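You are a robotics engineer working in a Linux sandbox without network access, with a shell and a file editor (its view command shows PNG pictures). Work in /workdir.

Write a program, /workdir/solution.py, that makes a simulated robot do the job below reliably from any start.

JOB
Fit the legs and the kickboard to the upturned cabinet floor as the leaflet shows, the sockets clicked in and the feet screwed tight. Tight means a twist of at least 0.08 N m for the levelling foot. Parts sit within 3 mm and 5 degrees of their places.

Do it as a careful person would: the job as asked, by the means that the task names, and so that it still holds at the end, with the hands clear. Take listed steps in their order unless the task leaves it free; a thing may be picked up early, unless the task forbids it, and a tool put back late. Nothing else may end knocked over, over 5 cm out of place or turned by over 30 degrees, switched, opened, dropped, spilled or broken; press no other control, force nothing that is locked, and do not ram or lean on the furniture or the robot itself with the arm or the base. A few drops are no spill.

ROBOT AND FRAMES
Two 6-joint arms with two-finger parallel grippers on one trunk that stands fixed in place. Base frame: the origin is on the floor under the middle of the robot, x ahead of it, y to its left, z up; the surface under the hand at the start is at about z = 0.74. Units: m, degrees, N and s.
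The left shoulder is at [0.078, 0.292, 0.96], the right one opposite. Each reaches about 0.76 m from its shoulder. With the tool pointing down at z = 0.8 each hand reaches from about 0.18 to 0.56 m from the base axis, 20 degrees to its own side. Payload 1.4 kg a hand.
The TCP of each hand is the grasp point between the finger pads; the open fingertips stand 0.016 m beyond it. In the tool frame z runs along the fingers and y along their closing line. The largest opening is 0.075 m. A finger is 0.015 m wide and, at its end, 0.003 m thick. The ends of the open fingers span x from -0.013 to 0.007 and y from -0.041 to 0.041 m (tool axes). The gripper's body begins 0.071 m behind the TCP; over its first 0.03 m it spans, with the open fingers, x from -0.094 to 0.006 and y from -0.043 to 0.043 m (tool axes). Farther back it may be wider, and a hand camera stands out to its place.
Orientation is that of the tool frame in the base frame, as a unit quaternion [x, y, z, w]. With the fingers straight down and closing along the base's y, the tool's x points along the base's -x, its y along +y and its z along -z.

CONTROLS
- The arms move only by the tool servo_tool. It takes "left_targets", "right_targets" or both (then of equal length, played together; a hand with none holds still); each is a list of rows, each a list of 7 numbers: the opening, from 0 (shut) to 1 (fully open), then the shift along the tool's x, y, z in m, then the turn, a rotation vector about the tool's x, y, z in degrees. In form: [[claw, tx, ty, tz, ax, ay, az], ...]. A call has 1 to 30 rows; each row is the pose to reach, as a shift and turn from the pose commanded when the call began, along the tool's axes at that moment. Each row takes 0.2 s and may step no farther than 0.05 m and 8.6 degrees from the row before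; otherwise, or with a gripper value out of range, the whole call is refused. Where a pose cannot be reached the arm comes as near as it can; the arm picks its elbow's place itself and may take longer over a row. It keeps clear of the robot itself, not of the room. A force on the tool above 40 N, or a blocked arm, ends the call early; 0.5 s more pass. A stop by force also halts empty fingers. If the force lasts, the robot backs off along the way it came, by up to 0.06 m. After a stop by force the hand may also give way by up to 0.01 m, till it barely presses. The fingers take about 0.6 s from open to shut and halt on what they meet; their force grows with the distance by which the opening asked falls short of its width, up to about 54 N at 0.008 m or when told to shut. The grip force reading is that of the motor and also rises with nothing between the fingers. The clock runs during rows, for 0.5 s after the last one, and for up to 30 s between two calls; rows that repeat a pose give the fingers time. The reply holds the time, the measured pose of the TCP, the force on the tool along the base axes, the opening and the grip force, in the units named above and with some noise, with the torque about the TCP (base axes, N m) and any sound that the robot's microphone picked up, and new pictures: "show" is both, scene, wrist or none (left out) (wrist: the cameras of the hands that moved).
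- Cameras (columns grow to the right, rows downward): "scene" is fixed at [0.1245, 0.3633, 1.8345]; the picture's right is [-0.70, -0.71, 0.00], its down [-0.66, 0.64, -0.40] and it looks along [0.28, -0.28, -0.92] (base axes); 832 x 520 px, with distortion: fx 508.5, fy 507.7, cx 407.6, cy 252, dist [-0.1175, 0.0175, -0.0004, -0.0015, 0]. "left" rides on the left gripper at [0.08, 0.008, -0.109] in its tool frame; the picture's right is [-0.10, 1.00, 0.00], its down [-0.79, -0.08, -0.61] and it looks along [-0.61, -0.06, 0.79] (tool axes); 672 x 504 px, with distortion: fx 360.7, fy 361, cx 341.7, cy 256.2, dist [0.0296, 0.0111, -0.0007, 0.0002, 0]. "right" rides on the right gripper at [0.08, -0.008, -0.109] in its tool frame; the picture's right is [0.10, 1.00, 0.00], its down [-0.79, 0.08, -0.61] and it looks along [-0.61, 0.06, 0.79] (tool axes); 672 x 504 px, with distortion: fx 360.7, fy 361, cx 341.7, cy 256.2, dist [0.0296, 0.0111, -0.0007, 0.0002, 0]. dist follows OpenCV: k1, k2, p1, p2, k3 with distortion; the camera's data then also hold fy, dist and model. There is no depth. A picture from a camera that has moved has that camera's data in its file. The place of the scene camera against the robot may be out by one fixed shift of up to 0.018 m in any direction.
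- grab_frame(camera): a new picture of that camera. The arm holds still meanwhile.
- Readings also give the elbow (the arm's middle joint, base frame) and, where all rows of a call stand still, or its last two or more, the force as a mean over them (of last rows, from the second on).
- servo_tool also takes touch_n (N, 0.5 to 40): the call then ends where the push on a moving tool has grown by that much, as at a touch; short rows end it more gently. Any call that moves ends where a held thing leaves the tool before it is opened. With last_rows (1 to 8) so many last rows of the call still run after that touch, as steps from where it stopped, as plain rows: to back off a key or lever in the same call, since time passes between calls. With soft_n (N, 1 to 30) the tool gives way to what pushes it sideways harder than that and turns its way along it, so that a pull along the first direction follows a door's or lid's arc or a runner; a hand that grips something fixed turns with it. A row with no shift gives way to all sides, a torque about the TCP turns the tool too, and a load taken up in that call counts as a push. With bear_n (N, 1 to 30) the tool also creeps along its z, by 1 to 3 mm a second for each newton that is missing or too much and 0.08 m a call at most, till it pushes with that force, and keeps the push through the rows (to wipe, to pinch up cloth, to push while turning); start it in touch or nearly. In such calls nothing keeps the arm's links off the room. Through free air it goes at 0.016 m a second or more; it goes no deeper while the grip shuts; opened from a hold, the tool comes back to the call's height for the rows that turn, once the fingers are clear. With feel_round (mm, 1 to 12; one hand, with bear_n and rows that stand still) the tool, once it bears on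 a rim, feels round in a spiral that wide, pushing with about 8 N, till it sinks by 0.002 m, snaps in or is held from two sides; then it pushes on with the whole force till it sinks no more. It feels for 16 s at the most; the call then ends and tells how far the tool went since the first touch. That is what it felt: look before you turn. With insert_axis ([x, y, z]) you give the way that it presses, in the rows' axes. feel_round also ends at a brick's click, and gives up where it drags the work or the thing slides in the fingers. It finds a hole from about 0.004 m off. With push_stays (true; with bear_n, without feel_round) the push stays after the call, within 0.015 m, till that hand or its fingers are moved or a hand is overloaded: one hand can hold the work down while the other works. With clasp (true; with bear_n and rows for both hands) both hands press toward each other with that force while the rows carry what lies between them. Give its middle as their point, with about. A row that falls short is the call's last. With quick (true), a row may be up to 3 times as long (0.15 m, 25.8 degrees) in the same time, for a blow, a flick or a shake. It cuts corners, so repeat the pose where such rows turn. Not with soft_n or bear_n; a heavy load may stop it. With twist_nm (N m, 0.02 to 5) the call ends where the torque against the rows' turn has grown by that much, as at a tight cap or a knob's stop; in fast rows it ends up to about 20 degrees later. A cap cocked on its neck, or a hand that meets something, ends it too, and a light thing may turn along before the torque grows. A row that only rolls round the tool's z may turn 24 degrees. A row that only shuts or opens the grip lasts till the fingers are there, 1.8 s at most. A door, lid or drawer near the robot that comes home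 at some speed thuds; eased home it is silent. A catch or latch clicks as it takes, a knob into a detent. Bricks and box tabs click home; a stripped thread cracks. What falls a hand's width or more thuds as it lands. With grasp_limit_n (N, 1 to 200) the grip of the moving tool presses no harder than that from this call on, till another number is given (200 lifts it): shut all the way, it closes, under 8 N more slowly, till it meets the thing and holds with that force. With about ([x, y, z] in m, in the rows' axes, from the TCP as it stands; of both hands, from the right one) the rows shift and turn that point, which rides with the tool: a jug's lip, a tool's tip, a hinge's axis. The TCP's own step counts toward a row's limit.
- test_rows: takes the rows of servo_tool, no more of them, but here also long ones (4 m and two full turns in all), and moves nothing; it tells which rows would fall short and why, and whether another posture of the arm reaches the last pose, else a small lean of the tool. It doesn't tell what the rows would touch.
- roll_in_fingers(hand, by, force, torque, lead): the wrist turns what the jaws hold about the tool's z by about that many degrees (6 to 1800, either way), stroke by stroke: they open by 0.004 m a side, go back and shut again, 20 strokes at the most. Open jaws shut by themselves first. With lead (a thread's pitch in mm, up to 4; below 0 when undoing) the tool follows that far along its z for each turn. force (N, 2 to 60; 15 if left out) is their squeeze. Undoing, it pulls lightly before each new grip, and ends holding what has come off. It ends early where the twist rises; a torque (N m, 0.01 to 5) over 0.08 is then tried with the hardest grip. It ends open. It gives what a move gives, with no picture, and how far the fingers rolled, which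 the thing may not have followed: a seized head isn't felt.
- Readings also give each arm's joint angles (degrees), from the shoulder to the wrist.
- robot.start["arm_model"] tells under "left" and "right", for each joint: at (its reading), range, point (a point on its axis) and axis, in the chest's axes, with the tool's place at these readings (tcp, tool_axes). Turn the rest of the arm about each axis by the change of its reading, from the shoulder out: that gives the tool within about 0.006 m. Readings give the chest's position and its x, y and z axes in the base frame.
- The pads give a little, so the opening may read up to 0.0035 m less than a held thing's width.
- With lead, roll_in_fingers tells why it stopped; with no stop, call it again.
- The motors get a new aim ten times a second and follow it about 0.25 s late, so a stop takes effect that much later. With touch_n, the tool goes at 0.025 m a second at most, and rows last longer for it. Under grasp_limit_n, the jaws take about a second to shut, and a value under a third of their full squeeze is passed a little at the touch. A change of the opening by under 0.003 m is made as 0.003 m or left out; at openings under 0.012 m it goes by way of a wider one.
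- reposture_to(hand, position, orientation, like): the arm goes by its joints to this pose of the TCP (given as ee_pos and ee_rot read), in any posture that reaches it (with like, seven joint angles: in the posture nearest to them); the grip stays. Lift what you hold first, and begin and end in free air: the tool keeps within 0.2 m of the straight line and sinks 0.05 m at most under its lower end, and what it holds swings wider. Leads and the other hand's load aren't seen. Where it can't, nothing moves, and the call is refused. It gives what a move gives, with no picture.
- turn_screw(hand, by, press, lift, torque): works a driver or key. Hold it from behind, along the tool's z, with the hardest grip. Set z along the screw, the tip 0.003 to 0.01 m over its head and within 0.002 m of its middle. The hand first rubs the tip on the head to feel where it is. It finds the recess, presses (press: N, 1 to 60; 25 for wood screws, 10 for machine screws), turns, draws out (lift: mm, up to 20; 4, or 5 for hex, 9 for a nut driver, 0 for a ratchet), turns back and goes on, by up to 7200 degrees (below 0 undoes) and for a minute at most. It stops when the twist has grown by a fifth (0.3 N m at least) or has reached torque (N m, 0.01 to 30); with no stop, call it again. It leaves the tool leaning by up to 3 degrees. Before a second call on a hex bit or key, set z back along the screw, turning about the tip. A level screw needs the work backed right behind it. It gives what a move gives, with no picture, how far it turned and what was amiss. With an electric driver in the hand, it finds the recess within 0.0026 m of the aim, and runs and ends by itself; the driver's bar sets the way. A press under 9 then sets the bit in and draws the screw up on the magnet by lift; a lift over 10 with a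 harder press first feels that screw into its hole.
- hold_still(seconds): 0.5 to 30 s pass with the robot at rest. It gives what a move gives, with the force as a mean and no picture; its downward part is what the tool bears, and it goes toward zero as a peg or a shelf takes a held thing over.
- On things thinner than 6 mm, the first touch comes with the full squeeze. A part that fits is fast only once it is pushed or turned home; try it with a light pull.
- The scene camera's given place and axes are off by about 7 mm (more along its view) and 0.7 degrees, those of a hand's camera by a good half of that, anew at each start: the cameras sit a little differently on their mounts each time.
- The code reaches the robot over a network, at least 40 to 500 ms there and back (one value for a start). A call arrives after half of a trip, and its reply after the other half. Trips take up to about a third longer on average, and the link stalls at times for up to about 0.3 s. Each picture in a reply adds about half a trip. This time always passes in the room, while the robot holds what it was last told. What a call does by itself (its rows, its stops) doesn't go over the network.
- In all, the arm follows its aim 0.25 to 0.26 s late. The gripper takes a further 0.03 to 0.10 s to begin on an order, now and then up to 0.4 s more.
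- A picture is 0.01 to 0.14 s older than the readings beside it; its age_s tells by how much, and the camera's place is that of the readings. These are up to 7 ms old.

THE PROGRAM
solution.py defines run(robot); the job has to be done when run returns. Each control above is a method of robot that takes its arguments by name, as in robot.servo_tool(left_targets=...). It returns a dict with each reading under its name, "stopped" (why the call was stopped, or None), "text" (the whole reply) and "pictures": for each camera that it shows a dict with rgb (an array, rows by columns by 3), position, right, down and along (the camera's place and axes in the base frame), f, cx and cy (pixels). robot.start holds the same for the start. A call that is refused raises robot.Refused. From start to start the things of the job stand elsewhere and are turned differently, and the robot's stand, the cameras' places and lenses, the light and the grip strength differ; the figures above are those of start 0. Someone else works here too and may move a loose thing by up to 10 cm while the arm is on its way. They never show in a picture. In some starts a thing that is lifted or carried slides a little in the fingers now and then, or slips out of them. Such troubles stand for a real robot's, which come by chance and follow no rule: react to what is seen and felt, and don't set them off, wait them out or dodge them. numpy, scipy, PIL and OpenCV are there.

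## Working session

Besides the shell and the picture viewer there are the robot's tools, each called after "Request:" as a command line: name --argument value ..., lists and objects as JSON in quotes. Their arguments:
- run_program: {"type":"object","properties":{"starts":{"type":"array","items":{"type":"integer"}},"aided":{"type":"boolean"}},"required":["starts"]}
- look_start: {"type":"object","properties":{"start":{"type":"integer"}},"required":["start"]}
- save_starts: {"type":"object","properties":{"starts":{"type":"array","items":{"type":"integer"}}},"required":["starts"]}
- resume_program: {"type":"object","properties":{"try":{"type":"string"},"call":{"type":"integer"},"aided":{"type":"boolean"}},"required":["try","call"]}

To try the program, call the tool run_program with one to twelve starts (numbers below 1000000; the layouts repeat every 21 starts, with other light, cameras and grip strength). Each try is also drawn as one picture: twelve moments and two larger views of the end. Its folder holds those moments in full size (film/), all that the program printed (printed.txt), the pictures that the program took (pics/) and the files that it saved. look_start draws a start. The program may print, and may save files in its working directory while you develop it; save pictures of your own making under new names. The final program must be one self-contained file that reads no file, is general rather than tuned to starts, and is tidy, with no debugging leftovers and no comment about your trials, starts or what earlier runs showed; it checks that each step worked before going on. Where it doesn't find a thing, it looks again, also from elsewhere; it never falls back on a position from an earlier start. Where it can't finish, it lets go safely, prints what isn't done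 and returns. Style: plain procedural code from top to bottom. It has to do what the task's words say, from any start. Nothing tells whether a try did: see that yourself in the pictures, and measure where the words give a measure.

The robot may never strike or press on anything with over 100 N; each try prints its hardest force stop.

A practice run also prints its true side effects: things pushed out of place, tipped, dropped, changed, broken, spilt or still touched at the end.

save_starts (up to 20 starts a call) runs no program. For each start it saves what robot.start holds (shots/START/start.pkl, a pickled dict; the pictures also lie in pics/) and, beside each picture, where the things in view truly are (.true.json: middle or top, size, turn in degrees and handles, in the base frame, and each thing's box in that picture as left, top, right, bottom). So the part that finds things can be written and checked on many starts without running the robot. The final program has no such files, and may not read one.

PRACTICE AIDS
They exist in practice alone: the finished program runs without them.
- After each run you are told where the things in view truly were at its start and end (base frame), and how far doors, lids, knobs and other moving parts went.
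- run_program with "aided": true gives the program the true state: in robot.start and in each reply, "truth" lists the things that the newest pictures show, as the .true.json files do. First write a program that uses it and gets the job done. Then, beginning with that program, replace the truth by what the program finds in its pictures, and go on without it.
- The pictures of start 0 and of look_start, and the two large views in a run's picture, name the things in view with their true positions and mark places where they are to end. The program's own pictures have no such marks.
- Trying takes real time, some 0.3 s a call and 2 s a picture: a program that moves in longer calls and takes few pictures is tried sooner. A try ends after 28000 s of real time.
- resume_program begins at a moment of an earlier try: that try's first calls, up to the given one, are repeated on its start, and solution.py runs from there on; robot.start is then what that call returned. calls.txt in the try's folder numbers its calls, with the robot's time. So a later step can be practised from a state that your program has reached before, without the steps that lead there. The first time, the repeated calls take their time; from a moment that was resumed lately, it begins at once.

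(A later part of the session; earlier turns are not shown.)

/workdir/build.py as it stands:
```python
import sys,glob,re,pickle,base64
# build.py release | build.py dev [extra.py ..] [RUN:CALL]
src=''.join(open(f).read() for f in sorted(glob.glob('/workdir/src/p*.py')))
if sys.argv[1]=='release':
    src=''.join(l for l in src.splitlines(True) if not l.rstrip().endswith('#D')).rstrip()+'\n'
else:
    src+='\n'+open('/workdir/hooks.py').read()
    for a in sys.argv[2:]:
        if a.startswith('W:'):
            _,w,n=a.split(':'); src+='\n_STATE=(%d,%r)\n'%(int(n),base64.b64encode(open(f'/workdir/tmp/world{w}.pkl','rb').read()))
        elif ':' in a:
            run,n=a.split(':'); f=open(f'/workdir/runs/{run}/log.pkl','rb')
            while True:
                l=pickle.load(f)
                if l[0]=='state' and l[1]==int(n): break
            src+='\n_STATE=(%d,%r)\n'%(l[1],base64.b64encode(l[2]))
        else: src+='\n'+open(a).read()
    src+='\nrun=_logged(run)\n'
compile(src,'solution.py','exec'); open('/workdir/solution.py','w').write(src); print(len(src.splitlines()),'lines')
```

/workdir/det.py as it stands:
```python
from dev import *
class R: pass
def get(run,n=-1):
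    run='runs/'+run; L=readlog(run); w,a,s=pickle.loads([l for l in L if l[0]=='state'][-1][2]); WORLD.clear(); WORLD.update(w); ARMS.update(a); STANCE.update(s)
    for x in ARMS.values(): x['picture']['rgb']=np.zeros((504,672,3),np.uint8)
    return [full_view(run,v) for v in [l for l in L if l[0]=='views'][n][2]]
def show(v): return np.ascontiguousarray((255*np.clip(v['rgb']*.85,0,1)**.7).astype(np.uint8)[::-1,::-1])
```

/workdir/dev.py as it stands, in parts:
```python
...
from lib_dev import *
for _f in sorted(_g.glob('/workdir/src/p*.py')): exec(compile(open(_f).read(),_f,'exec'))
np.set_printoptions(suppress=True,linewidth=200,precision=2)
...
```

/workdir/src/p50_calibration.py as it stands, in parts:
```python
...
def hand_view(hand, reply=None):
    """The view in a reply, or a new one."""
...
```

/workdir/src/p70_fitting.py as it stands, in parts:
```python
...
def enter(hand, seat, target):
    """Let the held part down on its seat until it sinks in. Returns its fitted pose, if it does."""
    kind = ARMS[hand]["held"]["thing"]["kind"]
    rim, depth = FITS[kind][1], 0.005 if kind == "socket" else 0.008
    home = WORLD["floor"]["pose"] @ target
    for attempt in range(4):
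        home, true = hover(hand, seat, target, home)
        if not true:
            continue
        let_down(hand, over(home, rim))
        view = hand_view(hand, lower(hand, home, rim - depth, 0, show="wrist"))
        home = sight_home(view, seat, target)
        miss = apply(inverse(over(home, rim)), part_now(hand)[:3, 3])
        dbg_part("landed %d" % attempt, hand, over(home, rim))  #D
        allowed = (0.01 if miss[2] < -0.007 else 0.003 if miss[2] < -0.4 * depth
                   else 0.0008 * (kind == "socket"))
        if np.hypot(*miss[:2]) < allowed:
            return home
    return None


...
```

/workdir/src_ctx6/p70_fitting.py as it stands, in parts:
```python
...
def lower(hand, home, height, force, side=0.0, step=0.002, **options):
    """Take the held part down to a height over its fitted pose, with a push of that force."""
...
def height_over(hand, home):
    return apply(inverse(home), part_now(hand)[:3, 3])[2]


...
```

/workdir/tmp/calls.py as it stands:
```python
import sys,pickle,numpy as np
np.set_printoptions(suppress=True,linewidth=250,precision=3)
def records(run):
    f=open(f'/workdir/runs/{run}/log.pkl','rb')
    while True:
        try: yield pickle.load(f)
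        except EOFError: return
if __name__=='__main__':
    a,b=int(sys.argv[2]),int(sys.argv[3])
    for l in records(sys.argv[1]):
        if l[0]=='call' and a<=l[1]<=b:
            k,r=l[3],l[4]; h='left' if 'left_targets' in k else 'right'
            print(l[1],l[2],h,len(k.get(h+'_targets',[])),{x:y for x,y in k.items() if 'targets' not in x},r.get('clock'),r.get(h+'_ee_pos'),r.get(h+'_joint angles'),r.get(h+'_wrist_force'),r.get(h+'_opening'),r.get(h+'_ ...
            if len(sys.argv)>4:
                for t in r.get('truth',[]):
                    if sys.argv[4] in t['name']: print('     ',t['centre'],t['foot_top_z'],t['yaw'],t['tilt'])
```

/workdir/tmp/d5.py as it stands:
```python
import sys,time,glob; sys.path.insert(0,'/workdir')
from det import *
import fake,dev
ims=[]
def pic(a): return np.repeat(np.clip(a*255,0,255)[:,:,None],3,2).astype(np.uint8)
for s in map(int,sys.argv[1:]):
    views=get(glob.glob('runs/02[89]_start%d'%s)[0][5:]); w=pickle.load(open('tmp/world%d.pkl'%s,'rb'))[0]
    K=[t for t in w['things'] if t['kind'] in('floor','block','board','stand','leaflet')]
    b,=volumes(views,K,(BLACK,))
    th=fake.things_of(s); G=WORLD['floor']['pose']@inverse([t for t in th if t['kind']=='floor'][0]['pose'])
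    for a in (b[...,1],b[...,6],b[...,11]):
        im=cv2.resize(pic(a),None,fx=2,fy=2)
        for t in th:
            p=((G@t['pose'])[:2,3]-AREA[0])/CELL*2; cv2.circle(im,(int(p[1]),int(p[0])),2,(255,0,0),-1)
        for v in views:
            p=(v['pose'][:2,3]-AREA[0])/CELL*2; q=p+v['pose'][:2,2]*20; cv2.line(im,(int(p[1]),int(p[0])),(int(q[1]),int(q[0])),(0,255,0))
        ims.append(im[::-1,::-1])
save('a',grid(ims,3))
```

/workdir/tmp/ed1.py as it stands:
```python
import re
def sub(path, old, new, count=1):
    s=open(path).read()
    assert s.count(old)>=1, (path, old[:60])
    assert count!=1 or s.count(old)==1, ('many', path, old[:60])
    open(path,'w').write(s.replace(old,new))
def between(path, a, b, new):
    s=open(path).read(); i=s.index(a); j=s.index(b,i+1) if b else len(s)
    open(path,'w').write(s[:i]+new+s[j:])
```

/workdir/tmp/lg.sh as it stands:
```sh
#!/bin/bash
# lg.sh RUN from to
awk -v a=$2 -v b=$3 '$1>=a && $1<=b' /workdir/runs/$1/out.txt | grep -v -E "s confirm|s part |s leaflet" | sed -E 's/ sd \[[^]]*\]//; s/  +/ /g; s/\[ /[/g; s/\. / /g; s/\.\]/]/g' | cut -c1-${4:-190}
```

```bash
cd /workdir/tmp && export OMP_NUM_THREADS=1 OPENBLAS_NUM_THREADS=1 && cat > e.py <<'E'
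from ed1 import *
S='/workdir/src/'
sub(S+'p70_fitting.py','''        view = hand_view(hand, lower(hand, home, rim - depth, 0, show="wrist"))
''','''        height = min(rim - depth, height_over(hand, home) - 0.001)
        view = hand_view(hand, lower(hand, home, height, 0, show="wrist"))
''')
E
python3 e.py; cat d4.py | head -20; cp world3.pkl world3.bak; cp world15.pkl world15.bak; /usr/bin/time -v python3 d4.py 3 15 2>&1 | grep -v "^\s" | cut -c1-260 | tail -8; cp world3.bak world3.pkl; cp world15.bak world15.pkl
```

```text
import sys,time; sys.path.insert(0,'/workdir')
from det import *
import dev, fake, glob
dev.dbg=lambda *a: print('  ',*[round(float(x),2) if isinstance(x,(float,np.floating)) else x for x in a]) if '-v' in sys.argv else None
for s in [int(a) for a in sys.argv[1:] if a!='-v']:
    V=get(glob.glob("runs/02[89]_start%d"%s)[0][5:]); WORLD["things"]=[WORLD["floor"]]; WORLD["plan"]={}; t=time.time(); find_things(V); th=fake.things_of(s)
    G=WORLD['floor']['pose']@inverse([t for t in th if t['kind']=='floor'][0]['pose']); out=[]
    for x in th:
        c=things_of(x['kind']); P=G@x['pose']
        if x['kind']=='floor': continue
        m=min(c,key=lambda y:np.linalg.norm(y['pose'][:2,3]-P[:2,3]),default=None)
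        if m is None: out.append(x['kind']+' NONE'); continue
        d=step_between(P,m['pose']); dy=wrap(yaw_of(m['pose'])-yaw_of(P),2*np.pi/LIMITS[x["kind"]][0])/DEG
        if np.hypot(*d[:2])>.004 or abs(d[2])>.003 or tilt_of(m['pose'])>3*DEG or (abs(dy)>5 and x['kind']!='foot'): out.append('%s %s y%.0f t%.0f'%(x['kind'],(d[:3]*1000).round(),dy,tilt_of(m['pose'])/DEG))
    print(s,'%.0fs'%(time.time()-t),len(WORLD['things']),out)

    pickle.dump((dict(WORLD,views=[]),{h:dict(a,picture={k:v for k,v in a['picture'].items() if k!='rgb'}) for h,a in ARMS.items()},STANCE),open('tmp/world%d.pkl'%s,'wb'))
bash: line 342: /usr/bin/time: No such file or directory
```

```bash
cd /workdir && export OMP_NUM_THREADS=1 OPENBLAS_NUM_THREADS=1 && (cat tmp/d4.py; echo "import resource; print('peak MB',resource.getrusage(0).ru_maxrss//1024)") > tmp/d5.py && python3 tmp/d5.py 3 15 2>&1 | cut -c1-260 | tail -8; cp tmp/world3.bak tmp/world3.pkl; cp tmp/world15.bak tmp/world15.pkl; python3 build.py dev
```

```text
3 54s 19 ['leg [-1.  2.  0.] y13 t0', 'leg [-1.  1.  1.] y-7 t0', 'leg [-0.  1. -0.] y5 t0']
15 44s 19 ['leg [-1.  1. -0.] y29 t0', 'leg [ 0. -0.  0.] y7 t0', 'foot [-24.  21.  35.] y0 t72']
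peak MB 391
2789 lines
```

Request:
run_program --starts '[0,2,7,11,15,17,18,19,20]' --aided true

```text
start 0: the program ran to its end; ended at 1820 s after 708 calls; force stops 0; side effects: none; picture: runs/034_start0/film.png
truly, at the start (base frame, m): cabinet floor middle [0.317, 0.049, 0.748], turned -93.0 degrees; cabinet leg middle [0.508, 0.284, 0.787], turned 170.0 degrees; cabinet leg middle [0.565, 0.135, 0.787], turned 162.0 degrees; cabinet leg middle [0.429, 0.325, 0.787], turned -28.0 degrees; cabinet leg middle [0.339, 0.521, 0.787], turned -50.0 degrees; plinth clip middle [0.285, -0.186, 0.748], turned -20.0 degrees; plinth clip middle [0.561, -0.202, 0.748], turned -12.0 degrees; green kickboard middle [0.509, 0.03, 0.803], turned -90.0 degrees; leg socket middle [0.214, 0.35, 0.759], turned 32.0 degrees; levelling foot middle [0.574, -0.118, 0.772], turned 23.0 degrees; leg socket middle [0.28, 0.447, 0.759], turned 91.0 degrees; levelling foot middle [0.342, -0.32, 0.772], turned -163.0 degrees; leg socket middle [0.348, 0.312, 0.759], turned 150.0 degrees; levelling foot middle [0.206, -0.189, 0.772], turned 159.0 degrees; leg socket middle [0.45, 0.465, 0.759], turned 35.0 degrees; levelling foot middle [0.393, -0.145, 0.772], turned -37.0 degrees
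truly, at the end (base frame, m): cabinet floor middle [0.317, 0.049, 0.748], turned -93.0 degrees; cabinet leg middle [0.235, -0.062, 0.809], turned 175.0 degrees; cabinet leg middle [0.362, -0.069, 0.809], turned -93.0 degrees; plinth clip middle [0.372, -0.07, 0.792], turned -97.0 degrees; green kickboard middle [0.41, 0.041, 0.813], turned -93.0 degrees; leg socket middle [0.236, -0.062, 0.765], turned -3.0 degrees; levelling foot middle [0.363, -0.069, 0.858], turned -123.0 degrees; leg socket middle [0.363, -0.069, 0.765], turned 87.0 degrees; levelling foot middle [0.235, -0.062, 0.858], turned -154.0 degrees
Trouble: the board hasn't stayed in its place.
CRASH , line 2625, in next_step
    kind = next(kind for kind in STEPS if free_seats(kind))
StopIteration

start 2: the program ran to its end; ended at 4451 s after 1008 calls; force stops 1, the hardest at 40 N; side effects: lg leg0 on the floor; lg socket3 on the floor; picture: runs/034_start2/film.png
truly, at the start (base frame, m): cabinet floor middle [0.419, 0.135, 0.748], turned -83.0 degrees; cabinet leg middle [0.675, 0.282, 0.787], turned -104.0 degrees; cabinet leg middle [0.602, 0.454, 0.787], turned 177.0 degrees; cabinet leg middle [0.412, 0.594, 0.787], turned 108.0 degrees; cabinet leg middle [0.672, 0.421, 0.787], turned -153.0 degrees; plinth clip middle [0.323, -0.297, 0.748], turned -101.0 degrees; plinth clip middle [0.326, -0.209, 0.748], turned 114.0 degrees; green kickboard middle [0.609, 0.13, 0.803], turned -90.0 degrees; leg socket middle [0.61, 0.566, 0.759], turned -144.0 degrees; levelling foot middle [0.415, -0.303, 0.772], turned 179.0 degrees; leg socket middle [0.35, 0.497, 0.759], turned -81.0 degrees; levelling foot middle [0.365, -0.1, 0.772], turned 22.0 degrees; leg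 socket middle [0.517, 0.415, 0.759], turned 53.0 degrees; levelling foot middle [0.557, -0.301, 0.772], turned -36.0 degrees; leg socket middle [0.509, 0.518, 0.759], turned 23.0 degrees; levelling foot middle [0.664, -0.262, 0.772], turned -47.0 degrees
truly, at the end (base frame, m): cabinet floor middle [0.405, 0.196, 0.748], turned -67.0 degrees; cabinet leg middle [0.602, 0.454, 0.787], turned 177.0 degrees; cabinet leg middle [0.412, 0.594, 0.787], turned 108.0 degrees; cabinet leg middle [0.672, 0.421, 0.787], turned -153.0 degrees; plinth clip middle [0.323, -0.297, 0.748], turned -101.0 degrees; plinth clip middle [0.326, -0.209, 0.748], turned 114.0 degrees; green kickboard middle [0.609, 0.13, 0.803], turned -90.0 degrees; leg socket middle [0.498, 0.111, 0.766], turned 23.0 degrees; levelling foot middle [0.415, -0.303, 0.772], turned 179.0 degrees; leg socket middle [0.381, 0.061, 0.766], turned -157.0 degrees; levelling foot middle [0.37, -0.107, 0.772], turned 18.0 degrees; leg socket middle [0.408, 0.323, 0.765], turned -67.0 degrees; levelling foot middle [0.557, -0.301, 0.772], turned -36.0 degrees; leg socket middle [0.03, 0.475, 0.019], turned 114.0 degrees; levelling foot middle [0.664, -0.262, 0.772], turned -47.0 degrees
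Trouble: the left arm was stopped: stopped in row 5 (left hand): the force on the tool passed its limit at 40 N (the readings are from after the stop); the commanded pose is now the measured one.
Trouble: the cabinet floor isn't where it was.
Trouble: the cabinet floor isn't where it was.
Trouble: the cabinet floor isn't where it was.
Trouble: the cabinet floor isn't where it was.
Trouble: the cabinet floor isn't where it was.
Trouble: a socket isn't to be found.
Trouble: a socket isn't to be found.
Trouble: a socket isn't to be found.
Trouble: a socket isn't to be found.
Trouble: a socket isn't to be found.
Trouble: a socket isn't to be found.
Trouble: a socket isn't to be found.
Not done: 1 x socket not fitted, 4 x leg not fitted, 2 x clip not fitted, 4 x foot not fitted, 1 x board not fitted.

start 7: the program ran to its end; ended at 2945 s after 1008 calls; force stops 0; side effects: none; picture: runs/034_start7/film.png
truly, at the start (base frame, m): cabinet floor middle [0.461, 0.073, 0.748], turned -88.0 degrees; cabinet leg middle [0.642, 0.311, 0.787], turned -131.0 degrees; cabinet leg middle [0.37, 0.417, 0.787], turned -139.0 degrees; cabinet leg middle [0.569, 0.35, 0.787], turned -72.0 degrees; cabinet leg middle [0.746, 0.228, 0.787], turned -138.0 degrees; plinth clip middle [0.453, -0.193, 0.748], turned 89.0 degrees; plinth clip middle [0.448, -0.324, 0.748], turned -170.0 degrees; green kickboard middle [0.659, 0.08, 0.803], turned -90.0 degrees; leg socket middle [0.679, 0.423, 0.759], turned 44.0 degrees; levelling foot middle [0.337, -0.123, 0.772], turned 25.0 degrees; leg socket middle [0.387, 0.318, 0.759], turned 163.0 degrees; levelling foot middle [0.44, -0.112, 0.772], turned -39.0 degrees; leg socket middle [0.489, 0.329, 0.759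], turned -54.0 degrees; levelling foot middle [0.546, -0.364, 0.772], turned -10.0 degrees; leg socket middle [0.508, 0.488, 0.759], turned 60.0 degrees; levelling foot middle [0.352, -0.282, 0.772], turned -114.0 degrees
truly, at the end (base frame, m): cabinet floor middle [0.46, 0.072, 0.748], turned -88.0 degrees; cabinet leg middle [0.515, -0.041, 0.808], turned -178.0 degrees; cabinet leg middle [0.382, 0.185, 0.809], turned 179.0 degrees; cabinet leg middle [0.509, 0.189, 0.809], turned -88.0 degrees; cabinet leg middle [0.389, -0.045, 0.808], turned -90.0 degrees; plinth clip middle [0.519, 0.189, 0.792], turned -91.0 degrees; plinth clip middle [0.525, -0.041, 0.792], turned -90.0 degrees; green kickboard middle [0.553, 0.073, 0.813], turned -89.0 degrees; leg socket middle [0.516, -0.041, 0.765], turned -88.0 degrees; levelling foot middle [0.509, 0.189, 0.858], turned 60.0 degrees; leg socket middle [0.509, 0.189, 0.765], turned -178.0 degrees; levelling foot middle [0.382, 0.184, 0.858], turned -90.0 degrees; leg socket middle [0.382, 0.185, 0.765], turned -88.0 degrees; levelling foot middle [0.389, -0.045, 0.858], turned 29.0 degrees; leg socket middle [0.389, -0.045, 0.765], turned 2.0 degrees; levelling foot middle [0.515, -0.041, 0.858], turned -90.0 degrees
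Trouble: the right arm was stopped: stopped in row 6 (right hand): the held thing left the tool; the commanded pose is now the measured one.
Trouble: the left arm was stopped: out of reach.
Trouble: the left arm was stopped: stopped in row 8 (left hand): the held thing left the tool; the commanded pose is now the measured one.
Trouble: the left arm was stopped: stopped in row 7 (left hand): the held thing left the tool; the commanded pose is now the measured one.
Trouble: the left arm was stopped: stopped in row 7 (left hand): the held thing left the tool; the commanded pose is now the measured one.
Trouble: the left arm was stopped: stopped in row 7 (left hand): the held thing left the tool; the commanded pose is now the measured one.
Trouble: the left arm was stopped: stopped in row 7 (left hand): the held thing left the tool; the commanded pose is now the measured one.
Trouble: the left arm was stopped: stopped in row 6 (left hand): the held thing left the tool; the commanded pose is now the measured one.
All parts are fitted.

start 11: the program ran to its end; ended at 2014 s after 686 calls; force stops 0; side effects: none; picture: runs/034_start11/film.png
truly, at the start (base frame, m): cabinet floor middle [0.339, -0.006, 0.748], turned -88.0 degrees; cabinet leg middle [0.59, 0.279, 0.787], turned -59.0 degrees; cabinet leg middle [0.432, 0.317, 0.787], turned 66.0 degrees; cabinet leg middle [0.333, 0.432, 0.787], turned 78.0 degrees; cabinet leg middle [0.585, 0.064, 0.787], turned -92.0 degrees; plinth clip middle [0.271, -0.256, 0.748], turned -80.0 degrees; plinth clip middle [0.23, -0.349, 0.748], turned -92.0 degrees; green kickboard middle [0.509, 0.03, 0.803], turned -90.0 degrees; leg socket middle [0.292, 0.323, 0.759], turned -129.0 degrees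; levelling foot middle [0.211, -0.085, 0.772], turned -124.0 degrees; leg socket middle [0.432, 0.417, 0.759], turned 121.0 degrees; levelling foot middle [0.308, -0.395, 0.772], turned -17.0 degrees; leg socket middle [0.576, 0.386, 0.759], turned 74.0 degrees; levelling foot middle [0.388, -0.406, 0.772], turned -8.0 degrees; leg socket middle [0.224, 0.471, 0.759], turned -31.0 degrees; levelling foot middle [0.58, -0.29, 0.772], turned 157.0 degrees
truly, at the end (base frame, m): cabinet floor middle [0.34, -0.006, 0.748], turned -87.0 degrees; cabinet leg middle [0.386, 0.111, 0.808], turned -87.0 degrees; cabinet leg middle [0.27, -0.124, 0.809], turned 0.0 degrees; cabinet leg middle [0.259, 0.105, 0.809], turned 0.0 degrees; cabinet leg middle [0.396, -0.119, 0.809], turned -89.0 degrees; plinth clip middle [0.406, -0.118, 0.792], turned -88.0 degrees; plinth clip middle [0.396, 0.111, 0.792], turned -88.0 degrees; green kickboard middle [0.432, -0.003, 0.814], turned -87.0 degrees; leg socket middle [0.259, 0.105, 0.765], turned 93.0 degrees; levelling foot middle [0.386, 0.111, 0.858], turned -146.0 degrees; leg socket middle [0.386, 0.111, 0.765], turned 93.0 degrees; levelling foot middle [0.259, 0.105, 0.858], turned 30.0 degrees; leg socket middle [0.397, -0.119, 0.765], turned 3.0 degrees; levelling foot middle [0.27, -0.123, 0.858], turned 60.0 degrees; leg socket middle [0.27, -0.124, 0.765], turned -87.0 degrees; levelling foot middle [0.396, -0.119, 0.858], turned -179.0 degrees
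Trouble: the left arm was stopped: stopped in row 4 (left hand): the held thing left the tool; the commanded pose is now the measured one.
All parts are fitted.

start 15: the program ran to its end; ended at 1982 s after 720 calls; force stops 0; side effects: none; picture: runs/034_start15/film.png
truly, at the start (base frame, m): cabinet floor middle [0.38, -0.02, 0.748], turned -90.0 degrees; cabinet leg middle [0.629, -0.021, 0.787], turned 70.0 degrees; cabinet leg middle [0.592, 0.344, 0.787], turned -159.0 degrees; cabinet leg middle [0.256, 0.42, 0.787], turned -42.0 degrees; cabinet leg middle [0.491, 0.209, 0.787], turned 106.0 degrees; plinth clip middle [0.268, -0.256, 0.748], turned -116.0 degrees; plinth clip middle [0.352, -0.273, 0.748], turned 69.0 degrees; green kickboard middle [0.559, -0.02, 0.803], turned -90.0 degrees; leg socket middle [0.414, 0.445, 0.759], turned 65.0 degrees; levelling foot middle [0.627, -0.398, 0.772], turned -70.0 degrees; leg socket middle [0.398, 0.263, 0.759], turned -90.0 degrees; levelling foot middle [0.6, -0.31, 0.759], turned 74.0 degrees; leg socket middle [0.31, 0.275, 0.759], turned 160.0 degrees; levelling foot middle [0.456, -0.234, 0.772], turned -94.0 degrees; leg socket middle [0.631, 0.197, 0.759], turned 47.0 degrees; levelling foot middle [0.345, -0.465, 0.772], turned -97.0 degrees
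truly, at the end (base frame, m): cabinet floor middle [0.379, -0.021, 0.748], turned -90.0 degrees; cabinet leg middle [0.431, -0.135, 0.808], turned -2.0 degrees; cabinet leg middle [0.304, -0.136, 0.809], turned 87.0 degrees; cabinet leg middle [0.304, 0.094, 0.809], turned -90.0 degrees; cabinet leg middle [0.431, 0.094, 0.809], turned 90.0 degrees; plinth clip middle [0.441, -0.136, 0.792], turned -90.0 degrees; plinth clip middle [0.44, 0.094, 0.792], turned -90.0 degrees; green kickboard middle [0.472, -0.021, 0.813], turned -90.0 degrees; leg socket middle [0.304, 0.094, 0.765], turned 0.0 degrees; levelling foot middle [0.304, 0.094, 0.858], turned 63.0 degrees; leg socket middle [0.431, 0.094, 0.765], turned -90.0 degrees; levelling foot middle [0.431, 0.094, 0.858], turned 176.0 degrees; leg socket middle [0.304, -0.136, 0.765], turned 90.0 degrees; levelling foot middle [0.304, -0.136, 0.858], turned -154.0 degrees; leg socket middle [0.431, -0.136, 0.765], turned 0.0 degrees; levelling foot middle [0.431, -0.135, 0.858], turned -59.0 degrees
Trouble: a foot isn't where it was.
All parts are fitted.

start 17: the program ran to its end; ended at 1831 s after 730 calls; force stops 0; side effects: none; picture: runs/034_start17/film.png
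truly, at the start (base frame, m): cabinet floor middle [0.439, -0.021, 0.748], turned -96.0 degrees; cabinet leg middle [0.447, 0.359, 0.787], turned -102.0 degrees; cabinet leg middle [0.452, 0.219, 0.787], turned 2.0 degrees; cabinet leg middle [0.569, 0.35, 0.787], turned 27.0 degrees; cabinet leg middle [0.426, 0.44, 0.787], turned 0.0 degrees; plinth clip middle [0.398, -0.341, 0.748], turned -68.0 degrees; plinth clip middle [0.317, -0.292, 0.748], turned 172.0 degrees; green kickboard middle [0.609, -0.02, 0.803], turned -90.0 degrees; leg socket middle [0.529, 0.266, 0.759], turned 54.0 degrees; levelling foot middle [0.457, -0.259, 0.783], turned -41.0 degrees; leg socket middle [0.811, 0.247, 0.759], turned -73.0 degrees; levelling foot middle [0.665, -0.316, 0.772], turned -29.0 degrees; leg socket middle [0.327, 0.284, 0.759], turned -138.0 degrees; levelling foot middle [0.372, -0.448, 0.772], turned 4.0 degrees; leg socket middle [0.7, 0.145, 0.759], turned -77.0 degrees; levelling foot middle [0.476, -0.454, 0.772], turned 130.0 degrees
truly, at the end (base frame, m): cabinet floor middle [0.439, -0.021, 0.748], turned -97.0 degrees; cabinet leg middle [0.353, -0.125, 0.809], turned 172.0 degrees; cabinet leg middle [0.504, 0.088, 0.809], turned -7.0 degrees; cabinet leg middle [0.378, 0.102, 0.809], turned -9.0 degrees; cabinet leg middle [0.478, -0.14, 0.808], turned -7.0 degrees; plinth clip middle [0.514, 0.087, 0.792], turned -97.0 degrees; plinth clip middle [0.488, -0.142, 0.792], turned -97.0 degrees; green kickboard middle [0.533, -0.03, 0.813], turned -97.0 degrees; leg socket middle [0.504, 0.088, 0.765], turned 83.0 degrees; levelling foot middle [0.353, -0.125, 0.859], turned -8.0 degrees; leg socket middle [0.352, -0.126, 0.766], turned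 -7.0 degrees; levelling foot middle [0.504, 0.088, 0.858], turned -7.0 degrees; leg socket middle [0.378, 0.102, 0.765], turned 173.0 degrees; levelling foot middle [0.478, -0.14, 0.858], turned 55.0 degrees; leg socket middle [0.478, -0.141, 0.765], turned -7.0 degrees; levelling foot middle [0.378, 0.102, 0.858], turned -159.0 degrees
All parts are fitted.

start 18: the program ran to its end; ended at 2011 s after 717 calls; force stops 0; side effects: none; picture: runs/034_start18/film.png
truly, at the start (base frame, m): cabinet floor middle [0.397, 0.132, 0.748], turned -91.0 degrees; cabinet leg middle [0.622, 0.19, 0.787], turned -128.0 degrees; cabinet leg middle [0.336, 0.519, 0.787], turned -82.0 degrees; cabinet leg middle [0.663, 0.288, 0.787], turned -92.0 degrees; cabinet leg middle [0.601, 0.543, 0.787], turned 1.0 degrees; plinth clip middle [0.281, -0.124, 0.748], turned 120.0 degrees; plinth clip middle [0.376, -0.161, 0.748], turned -156.0 degrees; green kickboard middle [0.559, 0.13, 0.803], turned -90.0 degrees; leg socket middle [0.65, 0.356, 0.759], turned 86.0 degrees; levelling foot middle [0.455, -0.14, 0.784], turned -90.0 degrees; leg socket middle [0.298, 0.39, 0.759], turned -2.0 degrees; levelling foot middle [0.402, -0.052, 0.772], turned -105.0 degrees; leg socket middle [0.493, 0.399, 0.759], turned -9.0 degrees; levelling foot middle [0.24, -0.219, 0.772], turned -115.0 degrees; leg socket middle [0.389, 0.419, 0.759], turned -51.0 degrees; levelling foot middle [0.588, -0.095, 0.772], turned -26.0 degrees
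truly, at the end (base frame, m): cabinet floor middle [0.396, 0.132, 0.748], turned -91.0 degrees; cabinet leg middle [0.323, 0.248, 0.809], turned -94.0 degrees; cabinet leg middle [0.319, 0.019, 0.809], turned 177.0 degrees; cabinet leg middle [0.445, 0.016, 0.808], turned 179.0 degrees; cabinet leg middle [0.451, 0.246, 0.809], turned -92.0 degrees; plinth clip middle [0.46, 0.245, 0.792], turned -91.0 degrees; plinth clip middle [0.455, 0.016, 0.792], turned -91.0 degrees; green kickboard middle [0.489, 0.129, 0.814], turned -91.0 degrees; leg socket middle [0.446, 0.016, 0.765], turned -1.0 degrees; levelling foot middle [0.445, 0.016, 0.858], turned -61.0 degrees; leg socket middle [0.319, 0.019, 0.765], turned -91.0 degrees; levelling foot middle [0.451, 0.246, 0.858], turned -62.0 degrees; leg socket middle [0.324, 0.248, 0.766], turned -1.0 degrees; levelling foot middle [0.319, 0.018, 0.858], turned -62.0 degrees; leg socket middle [0.451, 0.246, 0.765], turned -91.0 degrees; levelling foot middle [0.323, 0.248, 0.859], turned 176.0 degrees
Trouble: the cabinet floor isn't where it was.
All parts are fitted.

start 19: the program ran to its end; ended at 1876 s after 690 calls; force stops 0; side effects: none; picture: runs/034_start19/film.png
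truly, at the start (base frame, m): cabinet floor middle [0.414, 0.028, 0.748], turned -91.0 degrees; cabinet leg middle [0.332, 0.364, 0.787], turned -95.0 degrees; cabinet leg middle [0.689, 0.331, 0.787], turned -147.0 degrees; cabinet leg middle [0.441, 0.282, 0.787], turned 121.0 degrees; cabinet leg middle [0.599, 0.262, 0.787], turned -156.0 degrees; plinth clip middle [0.402, -0.234, 0.748], turned -58.0 degrees; plinth clip middle [0.334, -0.377, 0.748], turned 17.0 degrees; green kickboard middle [0.609, 0.03, 0.803], turned -90.0 degrees; leg socket middle [0.348, 0.298, 0.759], turned -100.0 degrees; levelling foot middle [0.297, -0.2, 0.772], turned -101.0 degrees; leg socket middle [0.442, 0.452, 0.759], turned -46.0 degrees; levelling foot middle [0.66, -0.356, 0.772], turned -21.0 degrees; leg socket middle [0.539, 0.335, 0.759], turned -92.0 degrees; levelling foot middle [0.486, -0.393, 0.772], turned 57.0 degrees; leg socket middle [0.536, 0.445, 0.759], turned -170.0 degrees; levelling foot middle [0.676, -0.044, 0.772], turned 117.0 degrees
truly, at the end (base frame, m): cabinet floor middle [0.414, 0.028, 0.748], turned -91.0 degrees; cabinet leg middle [0.338, -0.086, 0.808], turned 176.0 degrees; cabinet leg middle [0.464, -0.088, 0.808], turned 179.0 degrees; cabinet leg middle [0.468, 0.142, 0.809], turned 179.0 degrees; plinth clip middle [0.477, 0.142, 0.792], turned -92.0 degrees; plinth clip middle [0.474, -0.088, 0.792], turned -92.0 degrees; green kickboard middle [0.507, 0.025, 0.814], turned -91.0 degrees; leg socket middle [0.468, 0.142, 0.765], turned -1.0 degrees; levelling foot middle [0.338, -0.086, 0.858], turned -92.0 degrees; leg socket middle [0.465, -0.088, 0.765], turned -91.0 degrees; levelling foot middle [0.464, -0.088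, 0.858], turned 149.0 degrees; leg socket middle [0.338, -0.086, 0.765], turned 89.0 degrees; levelling foot middle [0.468, 0.142, 0.858], turned 59.0 degrees
All parts are fitted.

start 20: the program ran to its end; ended at 2441 s after 865 calls; force stops 0; side effects: none; picture: runs/034_start20/film.png
truly, at the start (base frame, m): cabinet floor middle [0.432, 0.029, 0.748], turned 84.0 degrees; cabinet leg middle [0.774, 0.143, 0.787], turned 12.0 degrees; cabinet leg middle [0.303, 0.263, 0.787], turned 150.0 degrees; cabinet leg middle [0.477, 0.442, 0.787], turned 78.0 degrees; cabinet leg middle [0.512, 0.324, 0.787], turned 157.0 degrees; plinth clip middle [0.376, -0.392, 0.748], turned 12.0 degrees; plinth clip middle [0.303, -0.244, 0.748], turned 136.0 degrees; green kickboard middle [0.609, 0.03, 0.803], turned -90.0 degrees; leg socket middle [0.631, 0.29, 0.759], turned -149.0 degrees; levelling foot middle [0.669, -0.189, 0.772], turned 64.0 degrees; leg socket middle [0.656, 0.437, 0.759], turned -11.0 degrees; levelling foot middle [0.518, -0.404, 0.772], turned -167.0 degrees; leg socket middle [0.735, 0.06, 0.759], turned -32.0 degrees; levelling foot middle [0.688, -0.313, 0.772], turned 89.0 degrees; leg socket middle [0.37, 0.365, 0.759], turned -51.0 degrees; levelling foot middle [0.415, -0.243, 0.772], turned 142.0 degrees
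truly, at the end (base frame, m): cabinet floor middle [0.432, 0.029, 0.748], turned 84.0 degrees; cabinet leg middle [0.495, -0.094, 0.808], turned -96.0 degrees; cabinet leg middle [0.519, 0.135, 0.808], turned 172.0 degrees; cabinet leg middle [0.369, -0.08, 0.809], turned -6.0 degrees; cabinet leg middle [0.393, 0.149, 0.809], turned 174.0 degrees; plinth clip middle [0.359, -0.08, 0.792], turned 86.0 degrees; plinth clip middle [0.382, 0.149, 0.792], turned 86.0 degrees; green kickboard middle [0.338, 0.038, 0.813], turned 84.0 degrees; leg socket middle [0.519, 0.135, 0.765], turned 84.0 degrees; levelling foot middle [0.393, 0.148, 0.858], turned 84.0 degrees; leg socket middle [0.495, -0.093, 0.765], turned 174.0 degrees; levelling foot middle [0.369, -0.08, 0.858], turned -97.0 degrees; leg socket middle [0.368, -0.08, 0.765], turned -96.0 degrees; levelling foot middle [0.495, -0.094, 0.858], turned 56.0 degrees; leg socket middle [0.393, 0.149, 0.765], turned -96.0 degrees; levelling foot middle [0.519, 0.135, 0.858], turned 110.0 degrees
Trouble: the fingers missed the socket.
Trouble: the fingers missed the socket.
Trouble: the fingers missed the socket.
All parts are fitted.
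```

```bash
cd /workdir; grep -n "TROUBLE" runs/034_start{0,7,11,15,18,20}/out.txt | cut -c10-130; grep -m2 "TROUBLE" runs/034_start2/out.txt | cut -c1-100; grep "PLAN" runs/034_start2/out.txt | head -8 | cut -c1-170
```

```text
start0/out.txt:829:683 1733s TROUBLE the board hasn't stayed in its place
start7/out.txt:367:277 750s TROUBLE the right arm was stopped: stopped in row 6 (right hand): the held thing left the too
start7/out.txt:728:636 1763s TROUBLE the left arm was stopped: out of reach
start7/out.txt:838:746 2109s TROUBLE the left arm was stopped: stopped in row 8 (left hand): the held thing left the tool
start7/out.txt:869:784 2237s TROUBLE the left arm was stopped: stopped in row 7 (left hand): the held thing left the tool
start7/out.txt:900:821 2363s TROUBLE the left arm was stopped: stopped in row 7 (left hand): the held thing left the tool
start7/out.txt:931:857 2486s TROUBLE the left arm was stopped: stopped in row 7 (left hand): the held thing left the tool
start7/out.txt:963:898 2620s TROUBLE the left arm was stopped: stopped in row 7 (left hand): the held thing left the tool
start7/out.txt:994:934 2746s TROUBLE the left arm was stopped: stopped in row 6 (left hand): the held thing left the tool
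start11/out.txt:492:168 525s TROUBLE the left arm was stopped: stopped in row 4 (left hand): the held thing left the tool
start15/out.txt:458:351 926s TROUBLE a foot isn't where it was
start18/out.txt:545:486 1366s TROUBLE the cabinet floor isn't where it was
start20/out.txt:46:64 237s TROUBLE the fingers missed the socket
start20/out.txt:147:148 482s TROUBLE the fingers missed the socket
start20/out.txt:260:256 781s TROUBLE the fingers missed the socket
124 405s TROUBLE the left arm was stopped: stopped in row 5 (left hand): the force on the tool passe
192 624s TROUBLE the cabinet floor isn't where it was
54 200s PLAN socket [493. 437. 760.] tilt 0 left seat 3 slant 10 pad [ 0.  0. 28.] [-17.  52.  79.  41.  90.   1.]
76 282s PLAN socket [481. 538. 759.] tilt 0 left seat 2 slant 10 pad [ 0.  0. 28.] [-29.  59.  66.  47.  89. -10.]
99 340s PLAN socket [325. 514. 758.] tilt 0 left seat 1 slant 10 pad [ 0.  0. 28.] [-39.  31. 117.  24.  92.   9.]
118 388s PLAN socket [579. 591. 760.] tilt 0 left seat 0 slant 25 pad [ 0.  0. 30.] [-29.  76.  32.  48.  92.   2.]
148 500s PLAN socket [581. 594. 759.] tilt 0 left seat 0 slant 27 pad [ 0.  0. 38.] [-29.  73.  39.  43.  91.   1.]
170 560s PLAN leg [660. 311. 784.] tilt 0 left seat 3 slant 30 pad [ 0.  0. 61.] [-1. 68. 45. 39. 90.  1.]
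246 852s PLAN socket [366. 240. 765.] tilt 0 left seat 0 slant 10 pad [ 0.  0. 28.] [ 11.  26. 123.  23.  92.  16.]
329 1226s PLAN socket [478. 100. 769.] tilt 0 left seat 3 slant 10 pad [ 0.  0. 28.] [26. 53. 74. 45. 91. 11.]
```

```bash
cd /workdir && bash tmp/lg.sh 034_start2 118 125 200 | head -30; python3 tmp/calls.py 034_start2 119 125 | cut -c1-200; bash tmp/lg.sh 034_start2 148 192 170 | grep -v "confirm\| part " | head -70
```

```text
118 388s fit floor holes 1.00 159 d [1.3 -0.3 1.6 -0.1 -0.4 0.2] at [354.2 27.2 757.6] -80.4 0.4
118 388s fit m socket 1.00 153 d [0.2 0.3 0.3 0.7 0.2 -0.2] at [354.4 27.5 747.9] -80.6 0.6
118 388s seated? socket [-0.3 0.2 0.3 -0.1 0.7 -0.2] -0.16
118 388s truth socket [0.358, 0.012, 0.765] [0.746, 0.785] yaw -173 tilt 1
118 388s STATE step
118 388s PLAN socket [579 591 760] tilt 0 left seat 0 slant 25 pad [0 0 30] [-29 76 32 48 92 2]
120 397s fit m socket 0.95 153 d [4.9 3.5 -3.2 0.1 0 -0.2] at [584 594.5 737.4] 38.8 0.1
121 397s resync l [0.2 2.4 -0.4 0 0.7 0.5] [-0.1 0.1 -0.2 -0.4 -0.2 0 ]
123 403s fit m socket 0.47 94 d [2.7 -0.9 0.9 -0 -0 0.5] at [586.7 593.6 738.3] 39.3 0.0
123 403s poised 24 l tcp [571.6 587.8 785 ] err [-3.6 -1.3 -11.8 -0.6 1.1 -0 ] lag [0.5 0.7 0.7 -1.3 0.9 0.9] F [-0.3 0.7 1.1] T [-0.1, 0.08, -0.07] o 65.7 0.1
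124 403s ! servo_tool {'stopped': 'stopped in row 5 (left hand): the force on the tool passed its limit at 40 N (the readings are from after the stop); the commanded pose is now the measured one', 'st
124 405s TROUBLE the left arm was stopped: stopped in row 5 (left hand): the force on the tool passed its limit at 40 N (the readings are from after the stop); the commanded pose is now the measured o
119 servo_tool left 30 {} 395.5 [0.5894, 0.5748, 0.8343] [-27.0, 67.3, 0.0, 35.8, 47.3, 92.4, 2.9] [-0.1, 0.2, 1.8] 0.0657 0.2
120 servo_tool left 3 {'show': 'wrist'} 397.0 [0.5897, 0.5748, 0.8341] [-27.0, 67.3, 0.0, 35.8, 47.2, 92.4, 2.9] [0.2, -0.3, 2.5] 0.0657 0.1
121 reposture_to right 0 {'hand': 'left', 'position': [0.5914966021513886, 0.575913055616555, 0.8361739535019365], 'orientation': [-0.25514437272750223, 0.9309299889299457, 0.07318647187412801, 0.2508
122 servo_tool left 6 {} 400.3 [0.5967, 0.5793, 0.8263] [-27.6, 73.5, 0.0, 25.2, 51.6, 89.9, 1.4] [-8.6, -5.3, -0.1] 0.0657 0.1
123 servo_tool left 10 {'show': 'wrist'} 403.3 [0.6002, 0.5711, 0.7948] [-26.2, 76.9, 0.0, 25.3, 49.6, 92.1, 2.5] [-0.9, 0.0, 1.3] 0.0657 0.1
124 servo_tool left 8 {'show': 'wrist'} 405.4 [0.5934, 0.5682, 0.7661] [-26.4, 78.7, 0.0, 27.3, 47.9, 91.9, 2.5] [0.8, 0.8, 2.5] 0.0654 0.0
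125 servo_tool left 27 {} 411.9 [0.2828, 0.4392, 1.3075] [-32.4, -27.3, 0.0, 74.7, 55.6, 89.4, 0.6] [1.3, -0.8, 4.7] 0.0657 0.1
148 500s WORLD floor[409, 153, 748] block[549, -157, 760] board[607, 154, 802] stand[604, 157, 755] leaflet[835, -40, 872] foot[365, -86, 773] clip[339, -191, 749] foot[4
148 500s STATE step
148 500s PLAN socket [581 594 759] tilt 0 left seat 0 slant 27 pad [0 0 38] [-29 73 39 43 91 1]
149 510s fit m socket 0.98 158 d [1.7 0.6 -1.4 0.1 0 0.1] at [582.3 594.5 738.2] 37.8 0.1
150 510s resync l [-0.4 2.4 -0.8 1 -0.7 0.7] [0 0 -0.2 0.1 0 -0 ]
152 517s fit m socket 0.88 168 d [1.2 0 -1 0 0 -0 ] at [583.6 594.6 737.1] 37.8 0.1
152 517s poised 16 l tcp [575 590 797.5] err [-0.7 0.1 0.9 -0.1 -0.2 0.2] lag [0.4 1.8 0.7 -1.1 0.9 0.6] F [0.4 0.6 2.7] T [-0.04, 0.11, -0.1] o 65.7 0
153 520s fit m socket 0.82 180 d [1.7 1 0.5 0 0 -0 ] at [585.3 595.6 737.7] 37.7 0.1
153 520s at grasp l tcp [584.6 595.9 783.5] err [4 3.1 1.9 0.9 -1.5 0.2] lag [0.2 1.9 -1.3 0.3 0.8 -0.7] F [-12 -5.5 1 ] T [-0.08, -0.09, 0.0] o 65.7 0
154 522s fit m socket 0.82 177 d [1.5 0.5 0.2 -0 0 0.1] at [586.8 596.1 737.9] 37.8 0.1
154 522s at grasp l tcp [582 594.3 781.9] err [-0.2 1 0.1 0.3 -0.4 0.2] lag [0.2 1.9 -1.4 1.5 0.3 -0.4] F [-10.2 -4.8 0.8] T [0.03, -0.12, 0.03] o 65.7 0
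155 525s shut l tcp [582.3 594 782.7] lag [0.1 1 -0.7 0.4 0.4 -0.3] F [-6.8 -3 -0 ] T [-0.04, -0.1, -0.02] o 44.4 56.8
158 536s fit m socket 0.88 155 d [-0 -0.9 0.8 -0.5 -0.1 0.3] at [264.8 216.9 775.7] -79.6 0.9
160 539s resync l [-0.4 0.9 1 -1.1 0.6 0.7] [-0 -0.1 -0.1 0 -0.1 -0 ]
162 544s fit m socket 0.90 160 d [0.1 -0.1 -0.1 -0 -0.2 0.1] at [320.6 253.1 761.7] -80.5 0.2
162 544s fit floor holes 0.96 410 d [0.9 0.2 1.4 -0.1 -0.2 -0.4] at [316.7 254.2 757.4] -80.8 0.2
162 544s hover socket 0 4.2 [0.2 -0.6 0 ]
163 547s dropped err 0.2 -0.9 -1.2 0.3 1.1 0.2 lag 0 1.4 0.2 -0.5 0.4 0.3 F -1 1 3 T -0.04 0.07 -0.07
164 548s lower 5 0 err 0.2 0.8 5.7 -0.1 0.3 0.1 lag -0.3 0.8 1.2 -1.9 -1 -0.5 F 3 1 6 T 0.13 0.19 -0.01
164 548s fit floor holes 0.98 367 d [0.4 1.2 1.4 0.1 -0.2 0.1] at [317.2 255.3 757.4] -80.7 0.2
164 548s landed 0 err -0.3 -0.5 -4.3 -0.3 0.3 -0 lag -0.3 0.8 1.2 -1.9 -1 -0.5 F 3 1 6 T 0.13 0.19 -0.01
165 551s lower -0 8 err -0.7 -0.6 2.5 -0.2 0.1 -0.1 lag 0.3 3 1.9 -2 2.8 0.8 F -0 3 16 T -0.11 0.18 -0.19
166 553s lower -0 16 err -1.5 0 0.5 -0 0.3 -0.1 lag 0.1 3.9 2.9 -1.6 4.6 0.8 F -1 1 21 T -0.09 0.23 -0.13
167 553s ! servo_tool {'heard': 'snap'}
167 555s lower -0 22 err -1.7 -0.1 -3.3 0 0.3 -0.1 lag 0.1 4.2 2.9 -0.6 5.5 0.8 F -1 2 23 T -0.28 0.15 -0.15
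169 558s open l tcp [316.6 260 790.6] lag [0.1 0.9 0.4 -1 0.7 0.3] F [-0.8 1 2.8] T [-0.07, 0.06, -0.08] o 65.4 0
170 560s fit floor holes 0.99 354 d [0.2 -0.8 2.7 -0.1 -0.2 -0 ] at [317.4 254.5 758.7] -80.7 0.3
170 560s fit m socket 1.00 161 d [-0.2 -0.8 -0.8 -0.5 0.1 -0 ] at [317.2 253.7 747.9] -80.7 0.6
170 560s seated? socket [0.8 -0.4 -0.8 -0.2 -0.5 -0 ] -0.04
170 560s truth socket [0.331, 0.241, 0.765] [0.746, 0.784] yaw 97 tilt 0
170 560s STATE step
170 560s PLAN leg [660 311 784] tilt 0 left seat 3 slant 30 pad [0 0 61] [-1 68 45 39 90 1]
172 570s fit m leg 0.29 6 d [-11.6 -1.6 -0.3 0 -0 0.1] at [648.9 309.3 735.9] -58.2 0.1
173 570s resync l [-0.2 -1.8 0.5 -0.6 0.7 0.7] [0 -0.1 1 -0.4 -0.2 -0.1]
175 576s fit m leg 1.00 36 d [1.5 0.7 0.1 -0 0 -0 ] at [662 311.6 736.3] -58.3 0.1
175 576s poised 52 l tcp [639.4 310.8 850.9] err [-3.2 -0 -3 -0 0.1 -0.1] lag [0.4 2.3 -0.7 -0.4 0.9 0.8] F [-1.4 0.4 1.7] T [-0.02, 0.09, -0.11] o 51.6 0.1
176 580s fit m leg 0.00 0 d [0 0 0 0 0 0] at [662 311.6 736.3] -58.3 0.1
176 580s at grasp l tcp [657.9 310.6 804.4] err [1.7 -0.7 0.8 -0.2 -0.1 0.2] lag [0.1 1.6 -0.7 -1.4 0.4 0.4] F [-13 0.6 0.7] T [-0.03, 0.1, -0.14] o 51.6 0
177 583s shut l tcp [660.7 310.5 806.9] lag [0.1 1 0.1 -0.3 0.3 0.4] F [-10.1 0.8 -0 ] T [0.0, -0.06, -0.06] o 30.6 56.9
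180 594s fit m leg 0.91 123 d [-0.5 -1.9 3.8 0.1 0.1 -40.4] at [454.4 -8.2 799.3] 149.3 1.7
183 605s resync l [0.4 1.3 1.7 -1.8 1.1 0.4] [-0.1 -0.1 0.1 -0.1 -0 -0.1]
185 610s fit floor holes 1.00 238 d [-1.9 0.3 -1.1 0 -0.1 0 ] at [478 48.4 754.9] -80.7 0.1
185 610s hover leg 0 3.49 [-0 0.5 0 ]
186 612s dropped err 0 0.9 -1.9 0.7 1.2 0.1 lag 0.1 1.8 -0.3 -0.5 0.4 0.4 F -2 2 2 T 0.03 0.12 -0.05
187 614s lower 14 0 err 1.1 0.7 6.7 0.3 0.2 0.1 lag 0.4 0.4 0.4 -0.6 0.7 0.3 F 3 -2 2 T 0.02 0.2 0
187 614s fit floor holes 0.99 274 d [0.1 0.2 0 -0 -0.2 -0.1] at [478.2 48.7 756 ] -80.8 0.2
187 614s landed 0 err 1 0.5 -16.7 0.4 0.3 0.2 lag 0.4 0.4 0.4 -0.6 0.7 0.3 F 3 -2 2 T 0.02 0.2 0
188 616s lower 2 0 err 1.8 1.1 4.5 0.2 -0 0.4 lag 0.2 1.3 1.3 -2.3 -1.3 0.1 F 2 -3 6 T 0.21 0.35 0.19
189 618s lower -1 4 err 0.1 -0.5 2.5 0.1 0.2 0.2 lag 0.3 2.8 2.1 -1.4 -2 -0.9 F 0 -0 8 T 0.13 0.28 0.26
190 620s fit m leg 0.94 63 d [-0.2 -0.3 0.1 -0 -0.1 -30 ] at [478.8 49.2 765.8] -110.4 0.4
190 620s fit floor holes 0.99 273 d [0.5 0.5 -0.5 0.1 -0.3 0.1] at [478.7 49.1 755.5] -80.6 0.3
190 620s pushed leg [0.7 0.1 4.8 0.2 -0.1 -29.8]
191 623s lower -1 4 err -3.8 -13.6 -1.1 -0.8 1.1 -5.1 lag -0.3 3.1 1.1 0.7 1.2 5.4 F -1 1 7 T -0.05 0.29 -0.96
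192 624s fit m leg 0.81 50 d [0.4 0.2 0 0.6 -0.3 30.1] at [475.4 36.5 762 ] -55.8 0.3
192 624s fit floor holes 0.28 104 d [-1.9 -6.9 1.6 0.7 -0 -1.4] at [476.7 42.3 757.6] -82.0 0.7
192 624s TROUBLE the cabinet floor isn't where it was
```

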